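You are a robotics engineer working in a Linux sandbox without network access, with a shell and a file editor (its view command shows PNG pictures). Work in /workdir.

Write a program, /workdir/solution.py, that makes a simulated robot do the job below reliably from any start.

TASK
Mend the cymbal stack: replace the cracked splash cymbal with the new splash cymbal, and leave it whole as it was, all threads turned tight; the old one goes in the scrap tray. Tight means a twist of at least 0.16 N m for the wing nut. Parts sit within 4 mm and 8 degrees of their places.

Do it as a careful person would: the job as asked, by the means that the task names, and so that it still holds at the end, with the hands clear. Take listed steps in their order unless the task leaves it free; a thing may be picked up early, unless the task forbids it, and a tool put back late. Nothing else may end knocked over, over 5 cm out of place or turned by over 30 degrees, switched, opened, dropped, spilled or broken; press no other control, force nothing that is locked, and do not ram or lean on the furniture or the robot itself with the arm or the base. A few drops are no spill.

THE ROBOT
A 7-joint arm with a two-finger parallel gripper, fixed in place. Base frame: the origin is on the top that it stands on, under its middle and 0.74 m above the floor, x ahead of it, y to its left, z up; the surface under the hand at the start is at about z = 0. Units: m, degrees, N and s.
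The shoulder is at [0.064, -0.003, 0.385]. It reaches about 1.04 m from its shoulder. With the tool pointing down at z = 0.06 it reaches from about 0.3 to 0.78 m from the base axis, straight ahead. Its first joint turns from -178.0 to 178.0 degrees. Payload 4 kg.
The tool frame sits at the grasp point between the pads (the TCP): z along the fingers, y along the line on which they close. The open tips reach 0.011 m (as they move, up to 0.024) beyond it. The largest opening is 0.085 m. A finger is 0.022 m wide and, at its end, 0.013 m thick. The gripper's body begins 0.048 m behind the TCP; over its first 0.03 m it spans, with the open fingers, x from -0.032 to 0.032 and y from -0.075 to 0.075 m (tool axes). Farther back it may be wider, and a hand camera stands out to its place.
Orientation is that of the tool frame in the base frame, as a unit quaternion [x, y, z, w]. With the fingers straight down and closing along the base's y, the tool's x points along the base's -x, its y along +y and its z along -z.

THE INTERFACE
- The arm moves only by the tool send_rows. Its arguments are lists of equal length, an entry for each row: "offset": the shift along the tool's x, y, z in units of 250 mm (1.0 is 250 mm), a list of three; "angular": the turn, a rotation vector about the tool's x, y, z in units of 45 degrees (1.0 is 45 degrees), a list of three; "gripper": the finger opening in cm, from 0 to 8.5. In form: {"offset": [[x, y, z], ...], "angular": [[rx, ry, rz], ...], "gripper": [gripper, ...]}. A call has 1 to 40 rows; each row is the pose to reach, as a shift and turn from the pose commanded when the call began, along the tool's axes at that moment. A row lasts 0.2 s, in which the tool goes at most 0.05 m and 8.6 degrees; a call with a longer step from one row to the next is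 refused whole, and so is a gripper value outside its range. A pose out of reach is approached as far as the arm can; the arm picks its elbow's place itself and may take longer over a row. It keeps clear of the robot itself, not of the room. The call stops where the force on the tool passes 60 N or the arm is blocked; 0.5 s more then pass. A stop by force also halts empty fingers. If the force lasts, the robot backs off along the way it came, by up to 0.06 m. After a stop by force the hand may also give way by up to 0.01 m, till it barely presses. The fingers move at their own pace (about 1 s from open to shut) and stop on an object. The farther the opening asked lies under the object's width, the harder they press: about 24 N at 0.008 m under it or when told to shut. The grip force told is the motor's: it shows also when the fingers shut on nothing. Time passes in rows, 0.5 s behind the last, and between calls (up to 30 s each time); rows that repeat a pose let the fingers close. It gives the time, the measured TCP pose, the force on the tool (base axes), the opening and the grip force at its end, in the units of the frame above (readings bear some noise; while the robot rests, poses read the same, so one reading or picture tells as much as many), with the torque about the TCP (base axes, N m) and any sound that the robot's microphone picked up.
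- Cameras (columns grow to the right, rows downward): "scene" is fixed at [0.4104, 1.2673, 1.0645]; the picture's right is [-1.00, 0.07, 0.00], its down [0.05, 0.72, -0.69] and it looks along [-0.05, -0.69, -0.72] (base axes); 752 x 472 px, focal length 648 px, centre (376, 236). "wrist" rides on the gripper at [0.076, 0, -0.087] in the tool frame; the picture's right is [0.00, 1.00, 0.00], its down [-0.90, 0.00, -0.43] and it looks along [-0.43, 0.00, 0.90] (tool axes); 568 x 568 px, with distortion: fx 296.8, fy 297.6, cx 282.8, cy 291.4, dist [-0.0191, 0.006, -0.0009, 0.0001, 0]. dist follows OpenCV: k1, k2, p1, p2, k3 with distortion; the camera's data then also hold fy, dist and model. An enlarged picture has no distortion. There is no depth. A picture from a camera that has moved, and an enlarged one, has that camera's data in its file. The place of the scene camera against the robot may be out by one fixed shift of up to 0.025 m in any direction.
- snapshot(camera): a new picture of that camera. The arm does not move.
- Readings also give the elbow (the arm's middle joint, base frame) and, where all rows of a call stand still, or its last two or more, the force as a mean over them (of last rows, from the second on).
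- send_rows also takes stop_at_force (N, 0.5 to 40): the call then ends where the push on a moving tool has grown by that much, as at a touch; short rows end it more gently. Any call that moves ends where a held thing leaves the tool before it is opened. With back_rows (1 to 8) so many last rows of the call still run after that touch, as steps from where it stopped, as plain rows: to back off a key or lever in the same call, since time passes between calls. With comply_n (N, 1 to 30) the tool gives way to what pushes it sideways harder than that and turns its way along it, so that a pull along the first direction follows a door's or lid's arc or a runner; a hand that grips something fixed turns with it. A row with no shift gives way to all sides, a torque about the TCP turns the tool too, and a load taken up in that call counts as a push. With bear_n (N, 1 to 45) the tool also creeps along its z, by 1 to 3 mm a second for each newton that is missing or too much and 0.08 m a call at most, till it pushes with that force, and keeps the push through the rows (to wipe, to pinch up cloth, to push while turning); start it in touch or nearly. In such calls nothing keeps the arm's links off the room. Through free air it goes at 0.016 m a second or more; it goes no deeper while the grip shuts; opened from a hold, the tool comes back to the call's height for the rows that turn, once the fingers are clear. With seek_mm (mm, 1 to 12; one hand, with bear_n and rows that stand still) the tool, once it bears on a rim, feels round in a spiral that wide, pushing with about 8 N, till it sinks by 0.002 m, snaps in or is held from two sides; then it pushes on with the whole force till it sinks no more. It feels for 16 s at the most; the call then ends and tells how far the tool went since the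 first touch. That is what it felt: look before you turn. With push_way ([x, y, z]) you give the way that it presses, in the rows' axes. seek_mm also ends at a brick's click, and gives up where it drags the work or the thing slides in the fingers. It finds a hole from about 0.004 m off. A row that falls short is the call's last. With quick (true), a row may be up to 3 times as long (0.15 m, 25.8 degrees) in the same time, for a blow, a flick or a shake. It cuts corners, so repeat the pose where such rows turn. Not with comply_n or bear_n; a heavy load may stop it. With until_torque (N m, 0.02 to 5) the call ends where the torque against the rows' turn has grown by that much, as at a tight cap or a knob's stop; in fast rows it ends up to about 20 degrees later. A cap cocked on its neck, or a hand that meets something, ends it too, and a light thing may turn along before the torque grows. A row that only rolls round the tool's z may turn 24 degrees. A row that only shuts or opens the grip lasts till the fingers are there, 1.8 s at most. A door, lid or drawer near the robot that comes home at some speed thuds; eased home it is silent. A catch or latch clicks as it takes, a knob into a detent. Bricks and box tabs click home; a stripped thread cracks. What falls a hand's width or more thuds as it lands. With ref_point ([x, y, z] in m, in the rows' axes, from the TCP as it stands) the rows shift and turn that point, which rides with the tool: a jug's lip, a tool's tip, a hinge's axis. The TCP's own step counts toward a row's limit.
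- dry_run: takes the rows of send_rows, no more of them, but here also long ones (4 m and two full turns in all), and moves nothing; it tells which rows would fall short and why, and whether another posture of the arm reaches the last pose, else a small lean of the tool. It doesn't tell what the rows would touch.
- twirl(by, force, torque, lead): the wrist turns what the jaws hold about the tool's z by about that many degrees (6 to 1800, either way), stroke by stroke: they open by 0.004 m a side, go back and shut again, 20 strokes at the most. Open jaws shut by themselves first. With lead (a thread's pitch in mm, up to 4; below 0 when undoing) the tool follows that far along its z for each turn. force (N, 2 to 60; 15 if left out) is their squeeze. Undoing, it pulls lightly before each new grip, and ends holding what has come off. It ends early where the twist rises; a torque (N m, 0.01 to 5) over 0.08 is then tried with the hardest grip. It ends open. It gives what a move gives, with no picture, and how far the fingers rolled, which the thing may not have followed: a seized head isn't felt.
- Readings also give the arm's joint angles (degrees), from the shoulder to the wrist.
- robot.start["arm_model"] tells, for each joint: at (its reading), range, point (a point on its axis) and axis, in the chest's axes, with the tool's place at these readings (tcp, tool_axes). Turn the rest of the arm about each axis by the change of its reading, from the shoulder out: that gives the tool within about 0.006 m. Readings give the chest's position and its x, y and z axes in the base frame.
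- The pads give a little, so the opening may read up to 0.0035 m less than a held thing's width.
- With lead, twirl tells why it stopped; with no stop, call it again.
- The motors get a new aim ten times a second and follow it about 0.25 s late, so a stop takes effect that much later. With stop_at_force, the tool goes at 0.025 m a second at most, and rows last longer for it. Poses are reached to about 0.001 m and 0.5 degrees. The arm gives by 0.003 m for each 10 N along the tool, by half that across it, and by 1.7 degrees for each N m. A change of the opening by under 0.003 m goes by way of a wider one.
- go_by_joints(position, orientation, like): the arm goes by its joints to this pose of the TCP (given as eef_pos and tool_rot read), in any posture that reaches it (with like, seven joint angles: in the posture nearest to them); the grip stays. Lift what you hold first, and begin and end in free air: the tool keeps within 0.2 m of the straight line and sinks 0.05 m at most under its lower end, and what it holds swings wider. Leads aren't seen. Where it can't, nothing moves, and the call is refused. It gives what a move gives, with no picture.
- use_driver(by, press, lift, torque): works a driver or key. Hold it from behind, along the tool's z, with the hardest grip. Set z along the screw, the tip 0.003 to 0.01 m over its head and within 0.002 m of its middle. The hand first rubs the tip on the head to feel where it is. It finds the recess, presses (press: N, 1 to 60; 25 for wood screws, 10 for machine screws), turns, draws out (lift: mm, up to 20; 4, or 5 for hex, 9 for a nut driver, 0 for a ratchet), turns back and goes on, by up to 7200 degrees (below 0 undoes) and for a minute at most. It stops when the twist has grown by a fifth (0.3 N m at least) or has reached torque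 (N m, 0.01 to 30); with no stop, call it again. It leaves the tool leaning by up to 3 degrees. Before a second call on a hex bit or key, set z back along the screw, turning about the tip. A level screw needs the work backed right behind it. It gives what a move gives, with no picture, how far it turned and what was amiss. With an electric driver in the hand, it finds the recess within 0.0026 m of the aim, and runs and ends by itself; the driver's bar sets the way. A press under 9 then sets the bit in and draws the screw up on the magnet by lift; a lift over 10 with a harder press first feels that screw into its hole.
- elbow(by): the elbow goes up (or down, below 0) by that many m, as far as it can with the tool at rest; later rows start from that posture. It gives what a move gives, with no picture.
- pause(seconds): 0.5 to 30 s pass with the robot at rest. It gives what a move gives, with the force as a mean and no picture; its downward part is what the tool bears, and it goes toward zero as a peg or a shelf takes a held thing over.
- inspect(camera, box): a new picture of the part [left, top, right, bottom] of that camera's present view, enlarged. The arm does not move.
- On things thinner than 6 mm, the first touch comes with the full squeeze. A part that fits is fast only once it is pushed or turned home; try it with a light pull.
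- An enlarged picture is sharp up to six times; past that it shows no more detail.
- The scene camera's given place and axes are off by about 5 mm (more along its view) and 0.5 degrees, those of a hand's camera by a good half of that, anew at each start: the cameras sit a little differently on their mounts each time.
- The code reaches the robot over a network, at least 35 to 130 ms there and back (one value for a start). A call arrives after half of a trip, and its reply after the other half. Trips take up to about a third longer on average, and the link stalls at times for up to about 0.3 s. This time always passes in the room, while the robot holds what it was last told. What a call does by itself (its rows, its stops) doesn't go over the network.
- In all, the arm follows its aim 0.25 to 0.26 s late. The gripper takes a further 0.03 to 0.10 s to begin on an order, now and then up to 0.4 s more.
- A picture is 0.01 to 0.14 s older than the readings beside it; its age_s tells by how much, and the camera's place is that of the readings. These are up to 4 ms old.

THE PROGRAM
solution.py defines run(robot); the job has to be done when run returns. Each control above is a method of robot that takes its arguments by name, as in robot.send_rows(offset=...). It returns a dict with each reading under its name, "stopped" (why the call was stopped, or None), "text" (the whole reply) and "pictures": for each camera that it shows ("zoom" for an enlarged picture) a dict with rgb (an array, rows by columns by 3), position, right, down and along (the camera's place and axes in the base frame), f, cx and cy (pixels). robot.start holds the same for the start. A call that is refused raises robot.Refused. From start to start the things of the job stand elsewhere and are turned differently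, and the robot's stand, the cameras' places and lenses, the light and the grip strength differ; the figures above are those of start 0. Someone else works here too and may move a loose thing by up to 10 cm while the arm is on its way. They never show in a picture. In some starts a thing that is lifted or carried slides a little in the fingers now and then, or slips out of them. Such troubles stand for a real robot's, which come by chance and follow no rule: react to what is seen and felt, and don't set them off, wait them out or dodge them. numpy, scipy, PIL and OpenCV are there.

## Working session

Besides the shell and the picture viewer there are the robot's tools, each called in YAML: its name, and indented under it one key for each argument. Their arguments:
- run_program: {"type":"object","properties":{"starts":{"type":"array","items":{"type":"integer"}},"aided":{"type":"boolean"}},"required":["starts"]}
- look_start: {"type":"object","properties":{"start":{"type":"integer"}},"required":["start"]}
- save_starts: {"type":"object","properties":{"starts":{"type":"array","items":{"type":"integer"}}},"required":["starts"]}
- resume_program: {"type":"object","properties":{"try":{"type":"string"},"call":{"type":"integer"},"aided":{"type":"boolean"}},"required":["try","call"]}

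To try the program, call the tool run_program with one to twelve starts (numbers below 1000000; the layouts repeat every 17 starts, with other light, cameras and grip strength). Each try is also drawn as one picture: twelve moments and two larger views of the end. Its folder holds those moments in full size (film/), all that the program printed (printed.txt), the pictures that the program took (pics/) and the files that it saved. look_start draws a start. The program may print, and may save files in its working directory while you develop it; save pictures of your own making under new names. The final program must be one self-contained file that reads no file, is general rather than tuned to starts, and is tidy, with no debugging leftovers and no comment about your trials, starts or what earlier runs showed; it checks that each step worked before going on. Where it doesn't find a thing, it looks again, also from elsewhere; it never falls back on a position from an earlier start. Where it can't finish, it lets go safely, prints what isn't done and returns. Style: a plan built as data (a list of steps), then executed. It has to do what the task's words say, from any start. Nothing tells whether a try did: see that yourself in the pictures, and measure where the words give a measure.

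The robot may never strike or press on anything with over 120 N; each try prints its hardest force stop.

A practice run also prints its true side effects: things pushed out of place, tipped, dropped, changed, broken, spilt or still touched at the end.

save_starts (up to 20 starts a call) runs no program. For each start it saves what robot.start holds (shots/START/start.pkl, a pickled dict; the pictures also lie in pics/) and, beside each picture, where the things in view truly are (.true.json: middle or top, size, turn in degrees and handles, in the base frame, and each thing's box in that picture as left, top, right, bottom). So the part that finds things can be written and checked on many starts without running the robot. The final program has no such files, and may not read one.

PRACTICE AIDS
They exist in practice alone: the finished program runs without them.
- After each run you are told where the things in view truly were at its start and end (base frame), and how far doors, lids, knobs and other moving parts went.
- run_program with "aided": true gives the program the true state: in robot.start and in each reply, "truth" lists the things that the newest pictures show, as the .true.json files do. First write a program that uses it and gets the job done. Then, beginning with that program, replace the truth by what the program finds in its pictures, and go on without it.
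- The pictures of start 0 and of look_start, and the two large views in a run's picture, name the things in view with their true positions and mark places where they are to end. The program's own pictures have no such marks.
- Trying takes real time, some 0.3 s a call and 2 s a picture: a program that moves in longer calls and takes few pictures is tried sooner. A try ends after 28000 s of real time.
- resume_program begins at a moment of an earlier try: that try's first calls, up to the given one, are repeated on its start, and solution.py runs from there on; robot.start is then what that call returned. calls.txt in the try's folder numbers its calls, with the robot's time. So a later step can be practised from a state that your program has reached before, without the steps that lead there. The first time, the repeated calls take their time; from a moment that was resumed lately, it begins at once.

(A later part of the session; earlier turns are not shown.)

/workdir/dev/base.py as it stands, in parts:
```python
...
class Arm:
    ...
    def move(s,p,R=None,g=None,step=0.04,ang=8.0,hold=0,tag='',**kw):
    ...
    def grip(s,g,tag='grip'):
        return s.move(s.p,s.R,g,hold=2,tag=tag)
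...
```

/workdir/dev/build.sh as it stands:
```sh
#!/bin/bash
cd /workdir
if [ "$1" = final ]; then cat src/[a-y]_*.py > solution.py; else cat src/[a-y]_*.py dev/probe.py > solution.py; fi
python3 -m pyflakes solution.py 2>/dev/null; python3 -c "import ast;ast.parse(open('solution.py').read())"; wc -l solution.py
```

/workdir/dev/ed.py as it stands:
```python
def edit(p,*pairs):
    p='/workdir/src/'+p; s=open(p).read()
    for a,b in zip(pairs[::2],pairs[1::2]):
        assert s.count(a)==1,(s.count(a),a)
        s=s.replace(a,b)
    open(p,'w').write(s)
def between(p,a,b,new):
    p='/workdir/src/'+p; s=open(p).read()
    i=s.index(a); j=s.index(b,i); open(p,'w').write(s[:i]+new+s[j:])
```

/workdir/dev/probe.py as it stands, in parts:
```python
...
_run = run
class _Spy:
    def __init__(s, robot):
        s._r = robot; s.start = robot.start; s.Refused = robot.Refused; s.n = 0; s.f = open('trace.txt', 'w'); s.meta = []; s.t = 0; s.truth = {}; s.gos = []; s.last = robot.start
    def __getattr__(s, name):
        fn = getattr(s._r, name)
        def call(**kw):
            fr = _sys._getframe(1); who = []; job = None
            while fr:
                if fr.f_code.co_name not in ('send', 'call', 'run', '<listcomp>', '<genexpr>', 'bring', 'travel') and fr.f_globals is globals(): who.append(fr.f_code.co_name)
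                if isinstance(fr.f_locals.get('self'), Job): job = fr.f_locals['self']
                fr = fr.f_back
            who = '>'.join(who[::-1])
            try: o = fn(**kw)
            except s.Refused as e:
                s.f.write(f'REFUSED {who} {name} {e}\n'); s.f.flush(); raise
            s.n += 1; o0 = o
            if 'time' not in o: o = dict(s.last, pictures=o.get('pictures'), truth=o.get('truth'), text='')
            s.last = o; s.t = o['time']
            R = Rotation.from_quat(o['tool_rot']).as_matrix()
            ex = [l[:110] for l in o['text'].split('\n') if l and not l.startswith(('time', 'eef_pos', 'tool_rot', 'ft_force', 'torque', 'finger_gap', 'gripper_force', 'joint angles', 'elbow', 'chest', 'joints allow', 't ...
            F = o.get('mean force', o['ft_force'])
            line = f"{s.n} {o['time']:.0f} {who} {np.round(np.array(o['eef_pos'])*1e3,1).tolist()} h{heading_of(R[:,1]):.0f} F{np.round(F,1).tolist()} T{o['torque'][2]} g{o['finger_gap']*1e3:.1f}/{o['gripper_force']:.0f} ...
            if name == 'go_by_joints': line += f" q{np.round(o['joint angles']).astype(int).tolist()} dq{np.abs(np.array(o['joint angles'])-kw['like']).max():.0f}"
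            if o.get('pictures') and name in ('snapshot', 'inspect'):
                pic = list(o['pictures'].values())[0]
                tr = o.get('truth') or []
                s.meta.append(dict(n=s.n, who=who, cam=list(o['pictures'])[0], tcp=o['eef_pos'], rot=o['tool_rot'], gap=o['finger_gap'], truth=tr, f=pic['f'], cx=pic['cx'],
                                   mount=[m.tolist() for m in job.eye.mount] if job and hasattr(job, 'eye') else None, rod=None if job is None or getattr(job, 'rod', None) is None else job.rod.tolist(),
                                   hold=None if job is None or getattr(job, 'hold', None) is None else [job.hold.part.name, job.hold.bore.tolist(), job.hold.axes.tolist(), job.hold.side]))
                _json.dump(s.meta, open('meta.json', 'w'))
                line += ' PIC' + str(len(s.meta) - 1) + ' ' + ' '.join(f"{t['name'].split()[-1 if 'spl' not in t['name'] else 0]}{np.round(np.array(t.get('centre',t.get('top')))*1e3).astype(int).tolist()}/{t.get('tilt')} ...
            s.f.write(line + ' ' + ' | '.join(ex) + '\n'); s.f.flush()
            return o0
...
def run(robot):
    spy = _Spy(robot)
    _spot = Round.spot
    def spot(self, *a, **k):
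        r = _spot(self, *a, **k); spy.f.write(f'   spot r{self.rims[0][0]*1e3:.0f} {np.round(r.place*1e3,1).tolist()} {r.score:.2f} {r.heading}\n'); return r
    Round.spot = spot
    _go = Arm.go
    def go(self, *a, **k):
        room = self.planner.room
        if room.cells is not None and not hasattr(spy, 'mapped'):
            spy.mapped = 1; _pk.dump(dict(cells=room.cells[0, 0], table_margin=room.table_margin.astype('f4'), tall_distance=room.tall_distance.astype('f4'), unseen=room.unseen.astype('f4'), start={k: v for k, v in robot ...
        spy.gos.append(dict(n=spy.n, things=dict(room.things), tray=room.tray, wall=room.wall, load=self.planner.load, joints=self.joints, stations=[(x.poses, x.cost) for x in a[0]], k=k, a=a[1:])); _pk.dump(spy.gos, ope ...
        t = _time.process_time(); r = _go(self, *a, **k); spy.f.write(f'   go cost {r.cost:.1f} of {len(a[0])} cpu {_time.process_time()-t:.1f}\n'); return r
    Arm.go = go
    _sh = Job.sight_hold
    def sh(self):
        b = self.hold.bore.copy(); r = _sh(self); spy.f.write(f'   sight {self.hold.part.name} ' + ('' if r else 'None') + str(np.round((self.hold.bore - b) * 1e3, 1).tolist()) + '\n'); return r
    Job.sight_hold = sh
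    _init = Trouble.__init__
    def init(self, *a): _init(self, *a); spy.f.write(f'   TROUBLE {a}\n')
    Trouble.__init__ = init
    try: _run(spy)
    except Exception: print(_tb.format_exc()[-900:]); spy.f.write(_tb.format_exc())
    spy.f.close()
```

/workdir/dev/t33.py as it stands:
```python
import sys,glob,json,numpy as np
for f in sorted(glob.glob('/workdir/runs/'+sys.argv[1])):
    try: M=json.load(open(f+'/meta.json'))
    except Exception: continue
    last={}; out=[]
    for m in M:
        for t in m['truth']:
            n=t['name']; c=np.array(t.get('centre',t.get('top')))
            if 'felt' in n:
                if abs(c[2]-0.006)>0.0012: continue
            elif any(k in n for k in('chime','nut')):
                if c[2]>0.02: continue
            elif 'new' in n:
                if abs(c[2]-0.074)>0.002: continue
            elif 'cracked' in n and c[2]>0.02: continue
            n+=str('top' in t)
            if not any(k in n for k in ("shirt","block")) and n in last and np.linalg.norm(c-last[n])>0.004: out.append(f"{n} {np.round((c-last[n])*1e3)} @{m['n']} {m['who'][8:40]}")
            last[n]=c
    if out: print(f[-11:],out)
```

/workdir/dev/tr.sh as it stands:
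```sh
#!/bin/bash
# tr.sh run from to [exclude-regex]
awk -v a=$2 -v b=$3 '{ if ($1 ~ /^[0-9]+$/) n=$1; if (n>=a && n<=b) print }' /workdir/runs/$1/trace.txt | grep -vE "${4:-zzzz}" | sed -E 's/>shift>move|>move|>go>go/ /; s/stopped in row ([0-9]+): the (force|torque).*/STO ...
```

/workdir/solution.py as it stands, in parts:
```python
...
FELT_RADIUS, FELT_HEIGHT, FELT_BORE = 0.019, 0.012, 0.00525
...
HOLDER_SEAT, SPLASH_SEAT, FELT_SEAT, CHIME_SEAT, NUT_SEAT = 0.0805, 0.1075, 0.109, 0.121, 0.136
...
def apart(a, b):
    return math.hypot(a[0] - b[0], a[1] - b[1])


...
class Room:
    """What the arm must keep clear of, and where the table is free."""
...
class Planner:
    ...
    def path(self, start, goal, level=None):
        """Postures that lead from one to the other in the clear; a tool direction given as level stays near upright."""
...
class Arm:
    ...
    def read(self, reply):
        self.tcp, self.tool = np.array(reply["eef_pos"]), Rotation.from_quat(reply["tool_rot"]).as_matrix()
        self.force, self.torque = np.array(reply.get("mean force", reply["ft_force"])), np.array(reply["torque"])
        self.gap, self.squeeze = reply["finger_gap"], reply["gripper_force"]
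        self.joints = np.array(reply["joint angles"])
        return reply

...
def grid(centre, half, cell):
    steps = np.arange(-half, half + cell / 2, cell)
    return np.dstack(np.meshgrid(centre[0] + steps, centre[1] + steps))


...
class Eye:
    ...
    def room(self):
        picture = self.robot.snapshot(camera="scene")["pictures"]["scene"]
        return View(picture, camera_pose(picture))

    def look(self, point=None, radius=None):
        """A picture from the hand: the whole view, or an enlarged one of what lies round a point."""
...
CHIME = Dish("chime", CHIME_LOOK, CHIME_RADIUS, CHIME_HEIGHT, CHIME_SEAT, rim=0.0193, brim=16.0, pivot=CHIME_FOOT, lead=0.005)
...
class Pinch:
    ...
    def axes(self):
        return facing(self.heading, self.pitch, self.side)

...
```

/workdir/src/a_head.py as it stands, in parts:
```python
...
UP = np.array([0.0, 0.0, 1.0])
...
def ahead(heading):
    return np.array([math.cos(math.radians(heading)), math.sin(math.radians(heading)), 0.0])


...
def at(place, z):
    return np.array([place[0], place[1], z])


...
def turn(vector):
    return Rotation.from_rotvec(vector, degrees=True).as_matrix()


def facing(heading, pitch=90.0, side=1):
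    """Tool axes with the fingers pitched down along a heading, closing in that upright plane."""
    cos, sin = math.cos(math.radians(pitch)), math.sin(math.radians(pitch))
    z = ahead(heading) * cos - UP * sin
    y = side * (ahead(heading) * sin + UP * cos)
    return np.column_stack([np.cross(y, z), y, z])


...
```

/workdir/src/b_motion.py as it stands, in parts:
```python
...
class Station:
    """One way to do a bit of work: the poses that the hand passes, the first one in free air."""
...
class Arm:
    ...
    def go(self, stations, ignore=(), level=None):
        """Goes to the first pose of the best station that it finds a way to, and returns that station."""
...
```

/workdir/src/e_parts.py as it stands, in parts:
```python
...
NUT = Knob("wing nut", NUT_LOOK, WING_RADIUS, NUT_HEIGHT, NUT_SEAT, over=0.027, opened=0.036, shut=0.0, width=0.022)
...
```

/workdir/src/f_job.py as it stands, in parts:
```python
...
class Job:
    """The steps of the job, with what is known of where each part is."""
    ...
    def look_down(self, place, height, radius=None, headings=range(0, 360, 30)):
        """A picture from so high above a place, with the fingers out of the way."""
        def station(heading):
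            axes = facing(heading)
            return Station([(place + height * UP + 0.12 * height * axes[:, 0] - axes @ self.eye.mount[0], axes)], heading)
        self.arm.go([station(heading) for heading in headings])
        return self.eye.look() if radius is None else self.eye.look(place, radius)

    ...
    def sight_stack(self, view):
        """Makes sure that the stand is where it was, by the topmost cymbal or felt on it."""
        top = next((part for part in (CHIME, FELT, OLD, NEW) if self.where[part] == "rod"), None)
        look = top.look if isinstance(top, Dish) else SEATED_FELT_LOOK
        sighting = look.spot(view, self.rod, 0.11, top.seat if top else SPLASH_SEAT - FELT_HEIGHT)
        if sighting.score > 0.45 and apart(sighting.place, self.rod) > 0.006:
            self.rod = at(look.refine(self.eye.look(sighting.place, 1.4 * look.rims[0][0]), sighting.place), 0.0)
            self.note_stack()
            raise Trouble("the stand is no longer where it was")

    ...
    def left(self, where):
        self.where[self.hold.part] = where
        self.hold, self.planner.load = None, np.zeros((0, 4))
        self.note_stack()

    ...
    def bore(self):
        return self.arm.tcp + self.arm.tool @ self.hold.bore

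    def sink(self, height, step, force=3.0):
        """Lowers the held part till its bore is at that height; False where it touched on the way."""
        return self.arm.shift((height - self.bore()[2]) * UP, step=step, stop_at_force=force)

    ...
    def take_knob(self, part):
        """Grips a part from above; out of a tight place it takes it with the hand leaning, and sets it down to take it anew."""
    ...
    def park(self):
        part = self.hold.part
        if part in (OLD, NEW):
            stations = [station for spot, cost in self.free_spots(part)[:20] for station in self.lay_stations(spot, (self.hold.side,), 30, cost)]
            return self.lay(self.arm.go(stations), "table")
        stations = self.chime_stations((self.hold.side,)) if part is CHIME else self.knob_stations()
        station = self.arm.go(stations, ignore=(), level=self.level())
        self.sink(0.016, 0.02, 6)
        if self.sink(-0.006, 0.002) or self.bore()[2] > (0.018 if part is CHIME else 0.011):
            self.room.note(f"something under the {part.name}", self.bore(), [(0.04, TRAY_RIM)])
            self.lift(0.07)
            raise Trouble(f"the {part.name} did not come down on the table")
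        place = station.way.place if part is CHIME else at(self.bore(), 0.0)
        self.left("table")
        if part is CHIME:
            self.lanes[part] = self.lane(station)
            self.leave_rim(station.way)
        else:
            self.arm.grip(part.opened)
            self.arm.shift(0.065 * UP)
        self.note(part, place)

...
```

```bash
cd /workdir; python3 dev/sum.py '031*' | cut -c1-700; ls runs/031_start71; grep -n "TROUBLE\|spot r19\|sight_stack" runs/031_start63/trace.txt | cut -c1-220 | head -60
```

```text
031_start63 !the stand is no longer where it was !the stand is no longer where it was !the stand is no longer where it was !the stand is no longer where it was !the stand is no longer where it was !the stand is no longer where it was !no clear way for the arm !no clear way for the arm !no clear way for the arm !no clear way for the arm !no clear way for the arm !no clear way for the arm !the stand is no longer where it was sp[0.1,0.0,0.0] p1s0 !the new splash does not go over the r !the stand is no longer where it was !the stand is no longer where it was !the stand is no longer where it was !the stand is no longer where it was  lat 5@84unscrew 
031_start64 sp[-1.2,0.0,0.0] fe[-0.1,0.0,-0.0] !the part left the fingers ch[-2.6,0.0,0.3] ch[-0.3,0.0,0.7] nu[-0.1,0.0,-0.2] | tw 0.23 z160.9 lat 7@89unscrew {'stopped in row #: the held thing left the too': 1}
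031_start65 sp[0.0,0.0,0.0] fe[-0.1,0.0,0.0] ch[-1.9,0.0,2.8] ch[-0.4,0.0,1.0] nu[-0.5,0.0,0.3] | tw 0.26 z162.7 lat 4@82unscrew 
031_start66 !the part left the fingers sp[1.2,0.0,0.0] spNone[0.0,0.0,0.0] spNone[0.0,0.0,0.0] spNone[0.0,0.0,0.0] spNone[0.0,0.0,0.0] spNone[0.0,0.0,0.0] p5s0 fe[-0.5,0.0,0.0] ch[-0.2,0.0,1.4] ch[-0.1,0.0,0.2] nu[0.2,0.0,-0.6] | tw 0.25 z161.3 lat 6@313tighten {'stopped in row #: the held thing left the too': 1}
031_start67 sp[0.2,0.0,0.0] fe[0.1,0.0,-0.1] p0s1 ch[0.5,0.0,3.0] ch[-0.8,0.0,1.7] ch[0.3,0.0,-0.7] p1s0 nu[0.2,0.0,-0.5] | tw 0.23 z162.1 lat 8@85unscrew 
031_start68 sp[-0.7,0.0,0.0] p0s1 !the fingers touched something on the  fe[0.1,0.0,-0.8] chNone[0.0,0.0,0.0] chNone[-0.7,0.0,1.0] chNone[-0.1,0.0,0.6] chNone[-0.1,0.0,0.5] chNone[0.0,0.0,-0.1] chNone[-0.1,0.0,0.3] chNone[0.0,0.0,-0.1] chNone[-0.1,0.0,0.3] chNone[-0.1,0.0,0.5] chNone[0.2,0.0,-0.8] chNone[-0.1,0.0,-0.1] chNone[0.1,0.0,-0.5] ch[0.4,0.0,0.3] ch[-0.1,0.0,0.2] p7s0 nu[0.3,0.0,-0.5] | tw 0.23 z161.6 lat 5@338tighten 
031_start69 sp[-0.8,0.0,0.0] p0s1 fe[-0.7,0.0,0.5] p0s1 ch[-1.9,0.0,3.8] ch[0.7,0.0,-1.6] ch[0.3,0.0,-0.9] p1s0 nu[0.3,0.0,-0.4] | tw 0.24 z161.5 lat 6@52unscrew 
031_start70 sp[1.0,0.0,0.0] fe[-0.3,0.0,0.0] ch[0.7,0.0,1.8] ch[-1.0,0.0,2.3] nu[-0.0,0.0,-0.1] | tw 0.23 z160.6 lat 8@278tighten 
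031_start71 !the part left the fingers !the middle felt did not come down on  sp[-4.0,0.0,0.0] spNone[0.0,0.0,0.0] spNone[0.0,0.0,0.0] spNone[0.0,0.0,0.0] spNone[0.0,0.0,0.0] spNone[0.0,0.0,0.0] p5s0 fe[-1.2,0.0,1.2] fe[0.9,0.0,-1.0] p1s1 !the part left the fingers ch[-1.8,0.0,2.8] ch[-0.2,0.0,0.5] !the wing nut is not to be seen !the wing nut is not to be seen !the wing nut is not to be seen !the wing nut is not to be seen !the wing nut is not to be seen !the wing nut is not to be seen  lat 4@73unscrew {'q[#, #, -#, #, #, #, #] dq# heard: thud': 1, 'stopped: the held thing left the tool; the co': 1, 'stopped in row #: the held thing left the too': 1}
031_start72 !the middle felt did not come down on  !the cracked splash may no longer be w sp[-0.2,0.0,0.0] fe[-0.9,0.0,1.1] ch[0.3,0.0,3.2] ch[-0.6,0.0,1.5] nu[-0.3,0.0,0.1] | tw 0.22 z160.7 lat 4@30unscrew 
031_start73 sp[-2.5,0.0,0.3] p0s1 fe[-1.6,0.0,1.0] p0s1 ch[-0.5,0.0,0.7] ch[-0.6,0.0,-0.2] nu[-1.0,0.0,0.3] nu[-0.1,0.0,0.0] p1s0 | tw 0.24 z161.2 lat 4@284tighten 
031_start74 sp[-0.3,0.0,0.0] fe[-0.4,0.0,-0.3] ch[-0.7,0.0,1.3] ch[-0.2,0.0,0.3] nu[0.0,0.0,-0.4] | tw 0.24 z162.5 lat 5@76unscrew 
calls.txt
film.png
gos.pkl
meta.json
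printed.txt
solution.py
trace.txt
203:   spot r19 [367.1, 350.4, 95.5] 0.50 0.0
204:175 364 attempt>stack>sight_stack>look [330.5, 383.0, 184.3] h-28 F[0.2, 0.3, -1.4] T-0.01 g2.6/24 PIC17 felt[396, 354, 101]/0 new[396, 354, 183]/7 felt[571, 329, 6]/0 chime[469, 530, 10]/0 felt[471, 529, 8]/0 nut[57
205:   TROUBLE ('the stand is no longer where it was',)
209:   spot r19 [395.0, 353.8, 95.5] 0.46 0.0
210:178 367 attempt>stack>sight_stack>look [303.4, 385.6, 184.2] h-30 F[-1.2, -0.8, -2.3] T-0.03 g2.6/24 PIC19 felt[396, 354, 101]/0 new[366, 351, 183]/7 felt[571, 329, 6]/0 chime[469, 530, 10]/0 felt[471, 529, 8]/0 nut[
211:   TROUBLE ('the stand is no longer where it was',)
215:   spot r19 [366.9, 350.4, 95.5] 0.49 0.0
216:181 370 attempt>stack>sight_stack>look [329.5, 383.2, 184.7] h-25 F[0.4, -0.5, -1.0] T0.01 g2.6/25 PIC21 felt[396, 354, 101]/0 new[395, 353, 184]/6 felt[571, 329, 6]/0 chime[469, 530, 10]/0 felt[471, 529, 8]/0 nut[57
217:   TROUBLE ('the stand is no longer where it was',)
221:   spot r19 [395.8, 353.1, 95.5] 0.46 0.0
222:184 372 attempt>stack>sight_stack>look [303.1, 385.5, 184.4] h-26 F[0.0, 0.3, -0.7] T0.01 g2.6/24 PIC23 felt[396, 354, 101]/0 new[366, 351, 183]/7 felt[571, 329, 6]/0 chime[469, 530, 10]/0 felt[471, 529, 8]/0 nut[571
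223:   TROUBLE ('the stand is no longer where it was',)
227:   spot r19 [367.5, 349.9, 95.5] 0.49 0.0
228:187 376 attempt>stack>sight_stack>look [329.7, 383.4, 184.2] h-25 F[1.2, -0.1, -1.0] T-0.01 g2.6/24 PIC25 felt[396, 354, 101]/0 new[395, 354, 183]/7 felt[571, 329, 6]/0 chime[469, 530, 10]/0 felt[471, 529, 8]/0 nut[5
229:   TROUBLE ('the stand is no longer where it was',)
233:   spot r19 [395.5, 353.1, 95.5] 0.48 0.0
234:190 378 attempt>stack>sight_stack>look [303.0, 385.4, 184.7] h-24 F[0.5, 1.2, -1.8] T0.01 g2.6/24 PIC27 felt[396, 354, 101]/0 new[366, 351, 184]/7 felt[571, 329, 6]/0 chime[469, 530, 10]/0 felt[471, 529, 8]/0 nut[571
235:   TROUBLE ('the stand is no longer where it was',)
236:   TROUBLE ('no clear way for the arm',)
237:   TROUBLE ('no clear way for the arm',)
238:   TROUBLE ('no clear way for the arm',)
239:   TROUBLE ('no clear way for the arm',)
240:   TROUBLE ('no clear way for the arm',)
241:   TROUBLE ('no clear way for the arm',)
245:   spot r19 [367.7, 350.5, 95.5] 0.51 0.0
246:193 383 attempt>put_back>stack>sight_stack>look [329.4, 383.2, 184.9] h-23 F[0.2, -0.1, -0.9] T0.03 g2.6/24 PIC29 felt[396, 354, 101]/0 new[395, 354, 183]/7 felt[571, 329, 6]/0 chime[469, 530, 10]/0 felt[471, 529, 8]
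247:   TROUBLE ('the stand is no longer where it was',)
251:   spot r19 [395.1, 353.0, 95.5] 0.42 0.0
257:   TROUBLE ('the new splash does not go over the rod',)
261:   spot r19 [395.1, 353.0, 95.5] 0.47 0.0
262:202 394 attempt>put_back>stack>sight_stack>look [303.2, 385.2, 184.2] h-32 F[-0.1, -0.4, -1.1] T0.01 g2.6/25 PIC33 felt[396, 354, 101]/0 new[367, 351, 183]/6 felt[571, 329, 6]/0 chime[469, 530, 10]/0 felt[471, 529, 8
263:   TROUBLE ('the stand is no longer where it was',)
267:   spot r19 [367.0, 350.5, 95.5] 0.50 0.0
268:205 396 attempt>put_back>stack>sight_stack>look [328.3, 383.3, 184.6] h-27 F[-1.0, 0.0, -1.0] T-0.02 g2.6/24 PIC35 felt[396, 354, 101]/0 new[393, 353, 183]/7 felt[571, 329, 6]/0 chime[469, 530, 10]/0 felt[471, 529, 8
269:   TROUBLE ('the stand is no longer where it was',)
273:   spot r19 [395.0, 353.2, 95.5] 0.47 0.0
274:208 400 attempt>put_back>stack>sight_stack>look [303.0, 385.9, 183.8] h-32 F[0.0, -0.3, -1.4] T0.03 g2.6/25 PIC37 felt[396, 354, 101]/0 new[367, 351, 183]/7 felt[571, 329, 6]/0 chime[469, 530, 10]/0 felt[471, 529, 8]
275:   TROUBLE ('the stand is no longer where it was',)
279:   spot r19 [370.7, 351.0, 95.5] 0.49 0.0
280:211 402 attempt>put_back>stack>sight_stack>look [328.1, 383.4, 184.8] h-28 F[-0.2, -0.2, -0.2] T0.0 g2.6/24 PIC39 felt[396, 354, 101]/0 new[393, 354, 183]/7 felt[571, 329, 6]/0 chime[469, 530, 10]/0 felt[471, 529, 8]
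281:   TROUBLE ('the stand is no longer where it was',)
```

```bash
cd /workdir; for f in runs/03[01]*/trace.txt runs/024*/trace.txt; do echo -n "$(echo $f | cut -c6-16): "; grep -A1 "stack>look\|set_nut_on>look" $f | grep "spot" | awk '{printf "%s/%s ", $2, $6}'; echo; done | cut -c1-200; python3 dev/t33.py '03*' | cut -c1-250; cat runs/031_start65/calls.txt | head -20
```

```text
030_start56: r19/0.67 r76/0.68 r19/0.75 r54/0.60 r54/0.89 
030_start57: r19/0.70 r76/0.71 r19/0.68 r54/0.65 r54/0.89 
030_start60: r19/0.70 r76/0.69 r19/0.69 r54/0.65 r54/0.91 
030_start61: r19/0.69 r76/0.75 r19/0.72 r54/0.63 r54/0.92 
031_start63: r19/0.50 r19/0.46 r19/0.49 r19/0.46 r19/0.49 r19/0.48 r19/0.51 r19/0.42 r19/0.47 r19/0.50 r19/0.47 r19/0.49 
031_start64: r19/0.59 r76/0.69 r19/0.74 r54/0.62 r54/0.88 
031_start65: r19/0.71 r76/0.66 r19/0.72 r54/0.62 r54/0.89 
031_start66: r19/0.52 r76/0.75 r19/0.69 r54/0.55 r54/0.90 
031_start67: r19/0.66 r76/0.74 r19/0.74 r54/0.62 r54/0.90 
031_start68: r19/0.71 r76/0.78 r19/0.69 r54/0.65 r54/0.89 
031_start69: r19/0.69 r76/0.68 r19/0.63 r54/0.63 r54/0.88 
031_start70: r19/0.71 r76/0.67 r19/0.74 r54/0.59 r54/0.92 
031_start71: r19/0.69 r76/0.63 r19/0.75 
031_start72: r19/0.65 r76/0.69 r19/0.71 r54/0.59 r54/0.90 
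031_start73: r19/0.71 r76/0.75 r19/0.70 r54/0.60 r54/0.90 
031_start74: r19/0.71 r76/0.72 r19/0.65 r54/0.59 r54/0.91 
024_start51: r19/0.53 r76/0.67 r19/0.71 r54/0.58 r54/0.89 
024_start52: r19/0.62 r76/0.72 r19/0.67 r54/0.62 r54/0.88 
024_start53: r19/0.60 r76/0.69 r19/0.74 r54/0.63 r54/0.91 
024_start54: r19/0.63 r76/0.75 r19/0.69 r54/0.63 r54/0.92 
024_start55: r19/0.60 r76/0.76 r19/0.62 r54/0.65 r54/0.93 
024_start56: r19/0.71 r76/0.68 r19/0.61 r19/0.62 r19/0.61 r19/0.62 r19/0.61 
024_start57: r19/0.69 
024_start58: r19/0.72 r76/0.65 r19/0.61 r54/0.61 r54/0.60 r54/0.91 
024_start59: r19/0.66 r76/0.69 r19/0.63 r54/0.57 r54/0.88 
024_start60: r19/0.70 r76/0.71 r19/0.70 r54/0.62 r54/0.63 r54/0.92 
024_start61: 
024_start62: r19/0.66 r76/0.67 r19/0.64 r54/0.63 r54/0.92 
030_start56 ['cymbal feltFalse [54. -9.  0.] @195 take_knob>locate>look_down>look', 'cymbal feltFalse [-129.  -90.    0.] @215 take_knob>locate>look_down>look']
031_start64 ['cup chimeFalse [-9. -1.  0.] @234 take_dish>locate>look_down>look']
031_start68 ['cymbal feltFalse [ 37. -37.   0.] @211 take_knob>locate>look_down>look']
1 0.1 s snapshot
2 4.5 s send_rows
3 7.5 s go_by_joints
4 10.4 s go_by_joints
5 10.5 s snapshot
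6 21.1 s go_by_joints
7 21.2 s snapshot
8 27.3 s go_by_joints
9 28.3 s send_rows
10 28.4 s inspect
11 31.6 s send_rows
12 31.7 s inspect
13 34.9 s send_rows
14 35.0 s inspect
15 36.5 s send_rows
16 36.5 s inspect
17 55.2 s go_by_joints
18 55.3 s snapshot
19 55.5 s inspect
20 57.3 s send_rows
```

```bash
cd /workdir; python3 - <<'E'
import json
d=json.load(open('runs/031_start71/meta.json'))
for m in d[-3:]:
    for t in m['truth']:
        if 'nut' in t['name']: print(t)
E
ls shots/0 shots/0/pics; cat shots/0/pics/*wrist.true.json | head -c 2500
```

```text
{'name': 'wing nut', 'centre': [0.571, 0.276, 0.01], 'size': [0.05, 0.022, 0.023], 'yaw': -165.0, 'tilt': 90, 'foot_top_z': [-0.008, 0.029]}
{'name': 'wing nut', 'centre': [0.571, 0.276, 0.01], 'size': [0.05, 0.022, 0.023], 'yaw': -165.0, 'tilt': 90, 'foot_top_z': [-0.008, 0.029]}
{'name': 'wing nut', 'centre': [0.571, 0.276, 0.01], 'size': [0.05, 0.022, 0.023], 'yaw': -165.0, 'tilt': 90, 'foot_top_z': [-0.008, 0.029]}
shots/0:
pics
start.pkl

shots/0/pics:
000_scene.json
000_scene.png
000_scene.true.json
000_wrist.json
000_wrist.png
000_wrist.true.json
{"time_s": 0.0, "things": [{"name": "cymbal stand", "centre": [0.361, 0.389, 0.075], "size": [0.12, 0.12, 0.15], "yaw": -135.0, "tilt": 0, "foot_top_z": [0.0, 0.15], "box": [279, 215, 306, 287]}, {"name": "new splash cymbal", "centre": [0.248, 0.198, 0.074], "size": [0.152, 0.152, 0.017], "yaw": -150.0, "tilt": 0, "foot_top_z": [0.065, 0.082], "box": [105, 122, 217, 239]}, {"name": "cup chime", "centre": [0.361, 0.389, 0.131], "size": [0.108, 0.108, 0.02], "yaw": -135.0, "tilt": 0, "foot_top_z": [0.121, 0.141], "box": [260, 241, 343, 318]}, {"name": "cymbal felt", "centre": [0.361, 0.389, 0.129], "size": [0.038, 0.036, 0.012], "yaw": -135.0, "tilt": 0, "foot_top_z":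 [0.123, 0.135], "box": [286, 264, 315, 294]}, {"name": "wing nut", "centre": [0.361, 0.389, 0.147], "size": [0.05, 0.022, 0.023], "yaw": -135.0, "tilt": 0, "foot_top_z": [0.136, 0.159], "box": [287, 271, 316, 301]}, {"name": "cracked splash cymbal", "centre": [0.361, 0.389, 0.101], "size": [0.152, 0.152, 0.017], "yaw": -135.0, "tilt": 0, "foot_top_z": [0.092, 0.109], "box": [247, 216, 352, 309]}, {"name": "scrap tray", "top": [0.601, 0.491, 0.004], "size": [0.19, 0.19], "yaw": -138.0}, {"name": "cymbal holder", "centre": [0.248, 0.198, 0.046], "size": [0.1, 0.1, 0.091], "yaw": -150.0, "tilt": 0, "foot_top_z": [0.0, 0.091], "box": [152, 182, 162, 191]}]}
```

```bash
cd /workdir; python3 - <<'E'
import sys; sys.path.insert(0,'dev')
from ed import *
edit('f_job.py',
'''        sighting = look.spot(view, self.rod, 0.11, top.seat if top else SPLASH_SEAT - FELT_HEIGHT)
        if sighting.score > 0.45 and apart(sighting.place, self.rod) > 0.006:
''','''        here, sighting = (look.spot(view, self.rod, half, top.seat if top else SPLASH_SEAT - FELT_HEIGHT) for half in (0.005, 0.11))
        if sighting.score > max(0.55, here.score + 0.25):
''',
'''        self.sink(0.016, 0.02, 6)
        if self.sink(-0.006, 0.002) or self.bore()[2] > (0.018 if part is CHIME else 0.011):
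''','''        self.sink(0.016, 0.02, 6)
        if not any(not self.sink(-0.006, 0.002) and self.bore()[2] < (0.018 if part is CHIME else 0.011) for _ in range(2)):
''')
p='dev/probe.py'; s=open(p).read()
s=s.replace("""    try: _run(spy)
""","""    _att = Job.attempt
    def att(self, title, *a):
        if self.hold is None and self.rod is not None and self.room.cells is not None:
            spy.states[title] = dict(n=spy.n, where={k.name: v for k, v in self.where.items()}, places={k.name: v for k, v in self.places.items()}, lanes={k.name: v for k, v in self.lanes.items()},
                                     sides={k.name: v for k, v in self.sides.items()}, rod=self.rod, things=dict(self.room.things), tray=self.room.tray, wall=self.room.wall, mount=self.eye.mount,
                                     arm=(self.arm.place, self.arm.axes, self.arm.opening))
            spy.states['grids'] = dict(cell0=self.room.cells[150, 150], table=np.packbits(self.room.table_margin > 0), tall=np.packbits(self.room.tall_distance == 0), unseen=(self.room.unseen * 25).round().astype('u1'), shape=self.room.unseen.shape)
            spy.states['start'] = {k: (v if k != 'pictures' else {'wrist': {a: b for a, b in v['wrist'].items() if a != 'rgb'}}) for k, v in spy.start.items() if k not in ('truth',)}
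            _pk.dump(spy.states, open('states.pkl', 'wb'))
        return _att(self, title, *a)
    Job.attempt = att
    spy.states = {}
    try:
        if 'STATE' in globals():
            import zlib, base64
            st, gr, start = _pk.loads(zlib.decompress(base64.b64decode(STATE)))
            start['pictures']['wrist']['rgb'] = np.zeros((568, 568, 3), 'u1'); spy.start = start
            job = Job(spy); job.arm.read(robot.start if 'eef_pos' in robot.start else spy.pause(seconds=0.5)); job.arm.read(spy.pause(seconds=0.5)); job.arm.place, job.arm.axes, job.arm.opening = st['arm']
            P = {p.name: p for p in globals().values() if isinstance(p, Part)}
            for k in ('where', 'places', 'lanes', 'sides'): getattr(job, k).update({P[a]: b for a, b in st[k].items()})
            job.rod, job.eye.mount = st['rod'], st['mount']; r = job.room; r.things, r.tray, r.wall = st['things'], st['tray'], st['wall']
            un = lambda m: np.unpackbits(m)[:gr['shape'][0] * gr['shape'][1]].reshape(gr['shape']) > 0
            r.cells = grid(gr['cell0'], 0.75, Room.CELL); r.table_margin = ndimage.distance_transform_edt(un(gr['table'])) * Room.CELL
            r.tall_distance = ndimage.distance_transform_edt(~un(gr['tall'])) * Room.CELL if un(gr['tall']).any() else np.ones(gr['shape']); r.unseen = gr['unseen'] / 25
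            test(job, spy)
        else: _run(spy)
""")
s=s.replace("""            try: o = fn(**kw)
""","""            if s.inject and job is not None and job.hold is not None and s.inject(who, name, kw):
                s.inject = None; arm = job.arm; rnd = s.rnd
                way = np.array(kw['position']) - arm.place if name == 'go_by_joints' else arm.axes @ np.array(kw['offset'][-1]) * 0.25
                L = np.linalg.norm(way); step = min(0.035, L / 4) if name == 'go_by_joints' else min(L / len(kw['offset']), 0.005 if 'stop_at_force' in kw else 1)
                k = int(rnd.integers(0, max(1, min(35, int(L / max(step, 1e-4)) - 3)))); g0 = arm.opening * 100; g1 = min(8.5, arm.gap * 100 + 1.5)
                offs = [(arm.axes.T @ (way / max(L, 1e-6) * min(L, step * (i + 1))) / 0.25).tolist() for i in range(k + 4)]
                s.f.write(f'   INJECT {who} after {k} rows of {step*1e3:.0f} mm\\n')
                o = s._r.send_rows(offset=offs, angular=[[0, 0, 0]] * (k + 4), gripper=[g0] * k + [g1] * 4); s.n += 1
                o = s._r.send_rows(offset=[[0, 0, 0]] * 3, angular=[[0, 0, 0]] * 3, gripper=[g1, g0, g0]); o = dict(o, stopped='the held thing left the tool')
                name_ = name; fn_ = lambda **kw: o
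            else: fn_ = fn
            try: o = fn_(**kw)
""").replace("fn_ = lambda **kw: o","fn_ = lambda o=o, **kw: o").replace("s.last = robot.start\n","s.last = robot.start; s.inject = None; s.rnd = np.random.default_rng(1)\n")
open(p,'w').write(s)
open('dev/mk.py','w').write('''# mk.py RUN STEP-substring TESTFILE : builds a resumable test program
import sys,pickle,zlib,base64,glob
S=pickle.load(open('/workdir/runs/'+sys.argv[1]+'/states.pkl','rb'))
k=[k for k in S if sys.argv[2] in k][0]
src=''.join(open(f).read() for f in sorted(glob.glob('/workdir/src/[a-y]_*.py')))+open('/workdir/dev/probe.py').read()
src+='\\nSTATE=%r\\n'%base64.b64encode(zlib.compress(pickle.dumps((S[k],S['grids'],S['start'])),9))+open('/workdir/dev/'+sys.argv[3]).read()+'\\n'+'\\n'.join(sys.argv[4:])+'\\n'
open('/workdir/solution.py','w').write(src); compile(src,'s','exec'); print(k,'call',S[k]['n'],len(src))
''')
E
dev/build.sh
```

```text
1751 solution.py
```

run_program:
  starts: [63,71]
  aided: true

```text
start 63: the program ran to its end; ended at 693 s after 383 calls; force stops 0; side effects: none; picture: runs/032_start63/film.png
truly, at the start (base frame, m): cymbal stand middle [0.396, 0.354, 0.075], turned -135.0 degrees; new splash cymbal middle [0.255, 0.2, 0.074], turned -112.0 degrees; cup chime middle [0.396, 0.353, 0.131], turned -135.0 degrees; cymbal felt middle [0.396, 0.353, 0.129], turned -135.0 degrees; wing nut middle [0.396, 0.354, 0.147], turned -135.0 degrees; cracked splash cymbal middle [0.396, 0.354, 0.101], turned -135.0 degrees; scrap tray top [0.664, 0.452, 0.004], turned -128.0 degrees
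truly, at the end (base frame, m): cymbal stand middle [0.396, 0.354, 0.075], turned -135.0 degrees; new splash cymbal middle [0.396, 0.354, 0.101], turned -77.0 degrees; cup chime middle [0.395, 0.353, 0.131], turned -136.0 degrees; cymbal felt middle [0.396, 0.353, 0.129], turned -136.0 degrees; wing nut middle [0.396, 0.354, 0.147], turned -104.0 degrees; cracked splash cymbal middle [0.678, 0.448, 0.013], turned -115.0 degrees; scrap tray top [0.664, 0.452, 0.004], turned -128.0 degrees; cymbal holder middle [0.255, 0.2, 0.046], turned -111.0 degrees; scrap tray middle [0.664, 0.452, 0.013], turned -128.0 degrees; cymbal leaflet middle [0.387, -0.017, 0.133], turned -132.0 degrees
Done.

start 71: the program ran to its end; ended at 725 s after 368 calls; force stops 0; side effects: none; picture: runs/032_start71/film.png
truly, at the start (base frame, m): cymbal stand middle [0.361, 0.389, 0.075], turned -135.0 degrees; new splash cymbal middle [0.265, 0.222, 0.074], turned -124.0 degrees; cymbal felt middle [0.361, 0.389, 0.115], turned -135.0 degrees; cup chime middle [0.361, 0.389, 0.131], turned -135.0 degrees; cymbal felt middle [0.361, 0.389, 0.129], turned -135.0 degrees; wing nut middle [0.361, 0.389, 0.147], turned -135.0 degrees; cracked splash cymbal middle [0.361, 0.389, 0.101], turned -135.0 degrees; scrap tray top [0.632, 0.5, 0.004], turned -145.0 degrees; cymbal leaflet middle [0.353, 0.014, 0.133], turned -135.0 degrees
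truly, at the end (base frame, m): cymbal stand middle [0.361, 0.389, 0.075], turned -135.0 degrees; new splash cymbal middle [0.36, 0.388, 0.101], turned -86.0 degrees; cymbal felt middle [0.361, 0.389, 0.115], turned 163.0 degrees; cup chime middle [0.36, 0.389, 0.131], turned -145.0 degrees; cymbal felt middle [0.361, 0.388, 0.129], turned -145.0 degrees; wing nut middle [0.361, 0.389, 0.147], turned 1.0 degrees; cracked splash cymbal middle [0.645, 0.499, 0.013], turned -126.0 degrees; scrap tray top [0.632, 0.5, 0.004], turned -145.0 degrees; cymbal holder middle [0.265, 0.222, 0.046], turned -124.0 degrees; scrap tray middle [0.632, 0.5, 0.013], turned -145.0 degrees
set the wing nut on the rod: the fingers missed the wing nut
set the wing nut on the rod: the wing nut had to be moved out of a tight place
Done.
```

```bash
cd /workdir; python3 dev/sum.py '032*' | cut -c1-500; grep -n "missed" runs/032_start71/trace.txt; n=$(grep -B3 "missed" runs/032_start71/trace.txt | grep -oE "^[0-9]+" | tail -1); W=330 dev/tr.sh 032_start71 $((n-14)) $((n+22)); python3 dev/t33.py '032*'
```

```text
032_start63 sp[0.1,0.0,0.0] fe[-0.4,0.0,0.5] p0s1 ch[-0.5,0.0,2.4] ch[-0.1,0.0,0.1] nu[0.0,0.0,-0.3] nu[-0.7,0.0,0.8] p1s0 | tw 0.23 z161.6 lat 5@282attempt 
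032_start71 sp[-2.6,0.0,0.0] fe[-0.2,0.0,0.4] ch[0.1,0.0,3.1] ch[-0.1,0.0,0.2] !the fingers missed the wing nut !the wing nut had to be moved out of a nu[-0.4,0.0,0.3] | tw 0.23 z161.1 lat 4@84attempt 
299:   TROUBLE ('the fingers missed the wing nut',)
233 472 att>attempt>stack>leave_rim [272.0,442.3,148.6] h149 F[0.8,-0.4,0.5] T0.0 g21.8/0 
234 473 att>attempt>stack>leave_rim [273.8,441.2,191.6] h149 F[-0.3,-0.4,0.2] T-0.04 g21.8/0 
235 474 att>attempt>take_knob>locate>look_down [273.9,440.4,259.8] h149 F[-0.1,-0.7,0.1] T0.01 g21.8/0 q[93,64,-2,73,55,101,125] dq0 
236 476 att>attempt>take_knob>locate>look_down [403.8,349.4,209.6] h122 F[-0.3,0.2,0.2] T-0.01 g21.8/0 q[61,54,-2,70,28,85,137] dq1 
237 478 att>attempt>take_knob>locate>look_down [568.2,289.0,254.6] h90 F[-0.1,-0.3,0.9] T0.06 g21.8/0 q[30,44,1,68,-1,67,151] dq1 
 go cost 0.2 of 12 cpu 0.0
238 478 att>attempt>take_knob>locate>look_down>look [568.2,289.0,254.6] h90 F[-0.1,-0.3,0.9] T0.06 g21.8/0 PIC27
 spot r11 [535.4,289.2,0.0] 0.65 72.0
239 480 att>attempt>take_knob [567.9,289.1,254.5] h90 F[0.1,-0.1,-0.1] T0.0 g36.1/0 
240 486 att>attempt>take_knob [535.8,288.5,91.6] h-18 F[0.0,0.0,-0.2] T-0.02 g36.1/0 q[31,54,0,82,0,43,41] dq0 
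 go cost 1.1 of 6 cpu 0.0
241 486 att>attempt>take_knob>confirm>look [535.8,288.5,91.6] h-18 F[0.0,0.0,-0.2] T-0.02 g36.1/0 PIC28
242 488 att>attempt>take_knob [535.4,289.0,57.0] h-18 F[-0.6,-0.8,0.3] T0.01 g36.1/0 
243 491 att>attempt>take_knob [536.7,289.3,26.7] h-18 F[0.1,0.4,-0.4] T0.03 g36.1/0 
244 491 att>attempt>take_knob>settle [536.6,289.3,27.0] h-18 F[0.7,-0.1,-0.1] T0.0 g36.1/0 
245 493 att>attempt>take_knob>shut_on>grip [535.7,289.6,27.1] h-18 F[-0.2,-0.0,-0.1] T-0.02 g0.1/28 
246 495 att>attempt>take_knob>shut_on>grip [535.7,289.5,26.9] h-18 F[-0.1,0.1,0.0] T0.03 g61.8/0 
247 496 att>attempt>take_knob>shut_on [535.2,289.4,77.7] h-18 F[0.1,0.0,-0.4] T-0.01 g61.8/0 
 TROUBLE ('the fingers missed the wing nut',)
248 498 att>attempt>take_knob>locate>look_down [535.2,288.9,260.6] h-18 F[-0.7,0.0,0.0] T-0.01 g61.8/0 q[30,40,-2,75,1,65,40] dq1 
249 499 att>attempt>take_knob>locate>look_down [519.6,260.6,254.9] h-30 F[0.7,0.3,-0.7] T-0.01 g61.8/0 q[30,37,1,82,-1,61,31] dq1 
 go cost 0.1 of 12 cpu 0.0
250 499 att>attempt>take_knob>locate>look_down>look [519.6,260.6,254.9] h-30 F[0.7,0.3,-0.7] T-0.01 g61.8/0 PIC29
 spot r11 [528.6,279.1,0.0] 0.12 168.0
 spot r11 [514.4,201.9,0.0] 0.70 96.0
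251 504 att>attempt>take_knob [519.7,260.9,254.6] h-30 F[0.0,-0.2,0.1] T-0.04 g36.4/0 
252 506 att>attempt>take_knob [514.8,202.4,94.6] h6 F[0.2,-0.5,-0.4] T0.01 g35.5/0 q[36,56,-1,84,27,56,41] dq1 
 go cost 120.1 of 6 cpu 0.0
253 506 att>attempt>take_knob>confirm>look [514.8,202.4,94.6] h6 F[0.2,-0.5,-0.4] T0.01 g35.5/0 PIC30
254 508 att>attempt>take_knob [513.9,202.1,69.1] h6 F[1.7,0.0,0.2] T0.0 g35.5/0 STOP2
255 511 att>attempt>take_knob [514.2,201.2,29.8] h6 F[-0.4,-0.4,0.0] T0.02 g35.5/0 
256 512 att>attempt>take_knob>shut_on>grip [514.2,201.2,29.7] h6 F[0.0,-0.2,0.2] T0.0 g20.2/33 
257 515 att>attempt>take_knob>lift [514.0,201.8,105.0] h6 F[0.6,-0.5,-0.2] T0.01 g20.2/34 
258 517 att>attempt>take_knob>park [535.7,288.7,89.5] h6 F[-0.1,0.5,-0.8] T0.01 g20.2/34 q[42,64,-1,64,23,68,42] dq1 
 go cost 0.7 of 240 cpu 0.3
259 519 att>attempt>take_knob>park>sink [535.5,289.1,45.9] h6 F[-0.2,-0.5,-0.1] T0.0 g20.2/34 
260 522 att>attempt>take_knob>park>sink [535.8,289.1,29.8] h6 F[-0.1,0.9,0.7] T0.01 g20.2/34 STOP11
261 523 att>attempt>take_knob>park>grip [535.8,289.1,29.7] h6 F[0.1,-0.1,-0.3] T0.03 g36.5/0 
262 525 att>attempt>take_knob>park [536.3,289.0,95.5] h6 F[-0.3,0.3,0.1] T0.04 g36.5/0 
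 TROUBLE ('the wing nut had to be moved out of a tight place',)
263 527 att>attempt>take_knob>locate>look_down [520.2,260.5,255.0] h-30 F[0.4,1.1,-0.1] T-0.03 g36.5/0 q[28,37,-2,82,1,60,30] dq2 
 go cost 0.1 of 12 cpu 0.0
264 527 att>attempt>take_knob>locate>look_down>look [520.2,260.5,255.0] h-30 F[0.4,1.1,-0.1] T-0.03 g36.5/0 PIC31
 spot r11 [535.1,290.5,0.0] 0.74 132.0
265 528 att>attempt>take_knob [520.2,260.8,254.5] h-30 F[0.1,0.3,-0.1] T0.0 g36.5/0 
266 535 att>attempt>take_knob [535.3,290.3,92.2] h-138 F[0.0,0.7,-0.4] T-0.01 g36.5/0 q[32,54,1,82,-2,44,-78] dq2 
 go cost 0.4 of 6 cpu 0.1
267 535 att>attempt>take_knob>confirm>look [535.3,290.3,92.2] h-138 F[0.0,0.7,-0.4] T-0.01 g36.5/0 PIC32
268 537 att>attempt>take_knob [535.5,290.0,57.7] h-138 F[-0.3,0.5,1.1] T0.04 g36.5/0 
269 539 att>attempt>take_knob [536.3,289.7,26.9] h-138 F[-0.3,-0.3,-0.5] T0.0 g36.5/0 
032_start71 ['wing nutFalse [-22. -88.   0.] @250 mpt>take_knob>locate>look_down>l', 'wing nutFalse [22. 89.  0.] @264 mpt>take_knob>locate>look_down>l', 'cymbal leafletFalse [-2. -5.  0.] @264 mpt>take_knob>locate>look_down>l']
```

```bash
cd /workdir; cat > dev/x1.py <<'E'
def tru(spy, key):
    return [t for t in (spy.last.get('truth') or []) if key in t['name']]
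def test(job, spy):
    arm = job.arm
    job.take_knob(NUT)
    p = arm.place.copy()
    arm.move(arm.place + 0.06 * UP)
    arm.move(arm.place, arm.axes @ turn(np.array([0, 0, 0.0])))
    # tilt about the closing line and set down on its side
    arm.move(arm.place, arm.axes @ turn(np.array([0, 50.0, 0])))
    arm.move(at(p, 0.07)); arm.grip(0.06); job.left("table")
    arm.move(at(p, 0.15))
    v = job.look_down(at(p, 0), 0.34, 0.15); t = tru(spy, 'nut'); print(t)
    c = np.array(t[0]['centre'])
    for h in (0, 90, 200):
        job.look_down(at(c, 0.01), 0.17, 0.04, headings=[h, h + 15, h - 15])
    print(tru(spy, 'nut'))
E
python3 dev/mk.py 032_start63 "take off the chime" x1.py
```

```text
take off the chime with the top felt call 107 124397
```

resume_program:
  try: "032_start63"
  call: 107
  aided: true

```text
start 63: the program ran to its end; ended at 243 s after 15 calls; force stops 0; side effects: stack nut is still touched; stack nut does not stay where it was left; pressed on window with the arm or base; picture: runs/033_start63/film.png
truly, at the start (base frame, m): cymbal stand middle [0.396, 0.354, 0.075], turned -135.0 degrees; new splash cymbal middle [0.255, 0.2, 0.074], turned -112.0 degrees; cup chime middle [0.396, 0.353, 0.131], turned -135.0 degrees; cymbal felt middle [0.396, 0.353, 0.129], turned -135.0 degrees; wing nut middle [0.396, 0.354, 0.147], turned -135.0 degrees; cracked splash cymbal middle [0.396, 0.354, 0.101], turned -135.0 degrees; scrap tray top [0.664, 0.452, 0.004], turned -128.0 degrees
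truly, at the end (base frame, m): cymbal stand middle [0.396, 0.353, 0.075], turned -135.0 degrees; new splash cymbal middle [0.255, 0.2, 0.074], turned -112.0 degrees; cup chime middle [0.396, 0.353, 0.131], turned -135.0 degrees; cymbal felt middle [0.396, 0.353, 0.129], turned -135.0 degrees; wing nut middle [0.581, 0.263, 0.138], turned -108.0 degrees; cracked splash cymbal middle [0.396, 0.354, 0.101], turned -135.0 degrees; scrap tray top [0.664, 0.452, 0.004], turned -128.0 degrees; scrap tray middle [0.664, 0.452, 0.013], turned -128.0 degrees; cymbal leaflet middle [0.39, -0.022, 0.133], turned -134.0 degrees; cymbal holder middle [0.255, 0.2, 0.046], turned -112.0 degrees; folded teal t-shirt middle [0.757, 0.439, -0.184], turned -134.0 degrees; folded teal t-shirt middle [0.766, 0.439, -0.204], turned -136.0 degrees
Traceback (most recent call last):
  File "solution.py", line 1748, in run
    test(job, spy)
    ~~~~^^^^^^^^^^
  File "solution.py", line 1764, in test
    arm.move(at(p, 0.07)); arm.grip(0.06); job.left("table")
    ~~~~~~~~^^^^^^^^^^^^^
  File "solution.py", line 373, in move
    return self.send(rows + rows[-1:] * rest, **options)
           ~~~~~~~~~^^^^^^^^^^^^^^^^^^^^^^^^^^^^^^^^^^^^
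  File "solution.py", line 358, in send
    if not self.finish(reply, *batch[-1][:2]):
           ~~~~~~~~~~~^^^^^^^^^^^^^^^^^^^^^^^
  File "solution.py", line 344, in finish
    raise Trouble(why)
<run_path>.Trouble: stopped in row 3: the arm was blocked (upper arm on something outside); the commanded pose is now the measured one
```

```bash
cd /workdir; cat > dev/x1.py <<'E'
def tru(spy, key):
    return [t for t in (spy.last.get('truth') or []) if key in t['name']]
def test(job, spy):
    arm = job.arm
    job.take_knob(NUT)
    p = arm.place.copy()
    arm.go([Station([(at(p, 0.08), turn(lean * ahead(h)) @ facing(h))]) for h in range(0, 360, 30) for lean in (55, -55)])
    arm.grip(0.06); job.left("table")
    arm.move(at(p, 0.15))
    v = job.look_down(at(p, 0), 0.34, 0.15); t = tru(spy, 'nut'); print(t)
    c = np.array(t[0]['centre'])
    for h in (0, 90, 200):
        job.look_down(at(c, 0.01), 0.17, 0.04, headings=[h, h + 15, h - 15])
    print(tru(spy, 'nut'))
E
python3 dev/mk.py 032_start63 "take off the chime" x1.py
```

```text
take off the chime with the top felt call 107 124273
```

resume_program:
  try: "032_start63"
  call: 107
  aided: true

```text
start 63: the program ran to its end; ended at 287 s after 23 calls; force stops 0; side effects: none; picture: runs/034_start63/film.png
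truly, at the start (base frame, m): cymbal stand middle [0.396, 0.354, 0.075], turned -135.0 degrees; new splash cymbal middle [0.255, 0.2, 0.074], turned -112.0 degrees; cup chime middle [0.396, 0.353, 0.131], turned -135.0 degrees; cymbal felt middle [0.396, 0.353, 0.129], turned -135.0 degrees; wing nut middle [0.396, 0.354, 0.147], turned -135.0 degrees; cracked splash cymbal middle [0.396, 0.354, 0.101], turned -135.0 degrees; scrap tray top [0.664, 0.452, 0.004], turned -128.0 degrees
truly, at the end (base frame, m): cymbal stand middle [0.396, 0.353, 0.075], turned -135.0 degrees; new splash cymbal middle [0.255, 0.2, 0.074], turned -112.0 degrees; cymbal felt middle [0.396, 0.354, 0.115], turned -135.0 degrees; cup chime middle [0.396, 0.353, 0.131], turned -135.0 degrees; cymbal felt middle [0.396, 0.353, 0.129], turned -135.0 degrees; wing nut middle [0.572, 0.216, 0.012], turned 87.0 degrees; cracked splash cymbal middle [0.396, 0.354, 0.101], turned -135.0 degrees; scrap tray top [0.664, 0.452, 0.004], turned -128.0 degrees; scrap tray middle [0.664, 0.452, 0.013], turned -128.0 degrees; cymbal holder middle [0.255, 0.2, 0.046], turned -112.0 degrees; cymbal leaflet middle [0.386, -0.02, 0.133], turned -133.0 degrees; folded teal t-shirt middle [0.757, 0.439, -0.184], turned -134.0 degrees; folded teal t-shirt middle [0.766, 0.439, -0.204], turned -136.0 degrees; shirt board middle [0.764, 0.438, -0.217], turned -135.0 degrees; block board middle [0.594, 0.269, -0.35], turned -135.0 degrees; short block middle [0.594, 0.415, -0.333], turned -135.0 degrees
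[{'name': 'wing nut', 'centre': [0.572, 0.216, 0.012], 'size': [0.05, 0.022, 0.023], 'yaw': 87.0, 'tilt': 0, 'foot_top_z': [0.0, 0.023]}]
[{'name': 'wing nut', 'centre': [0.572, 0.216, 0.012], 'size': [0.05, 0.022, 0.023], 'yaw': 87.0, 'tilt': 0, 'foot_top_z': [0.0, 0.023]}]
```

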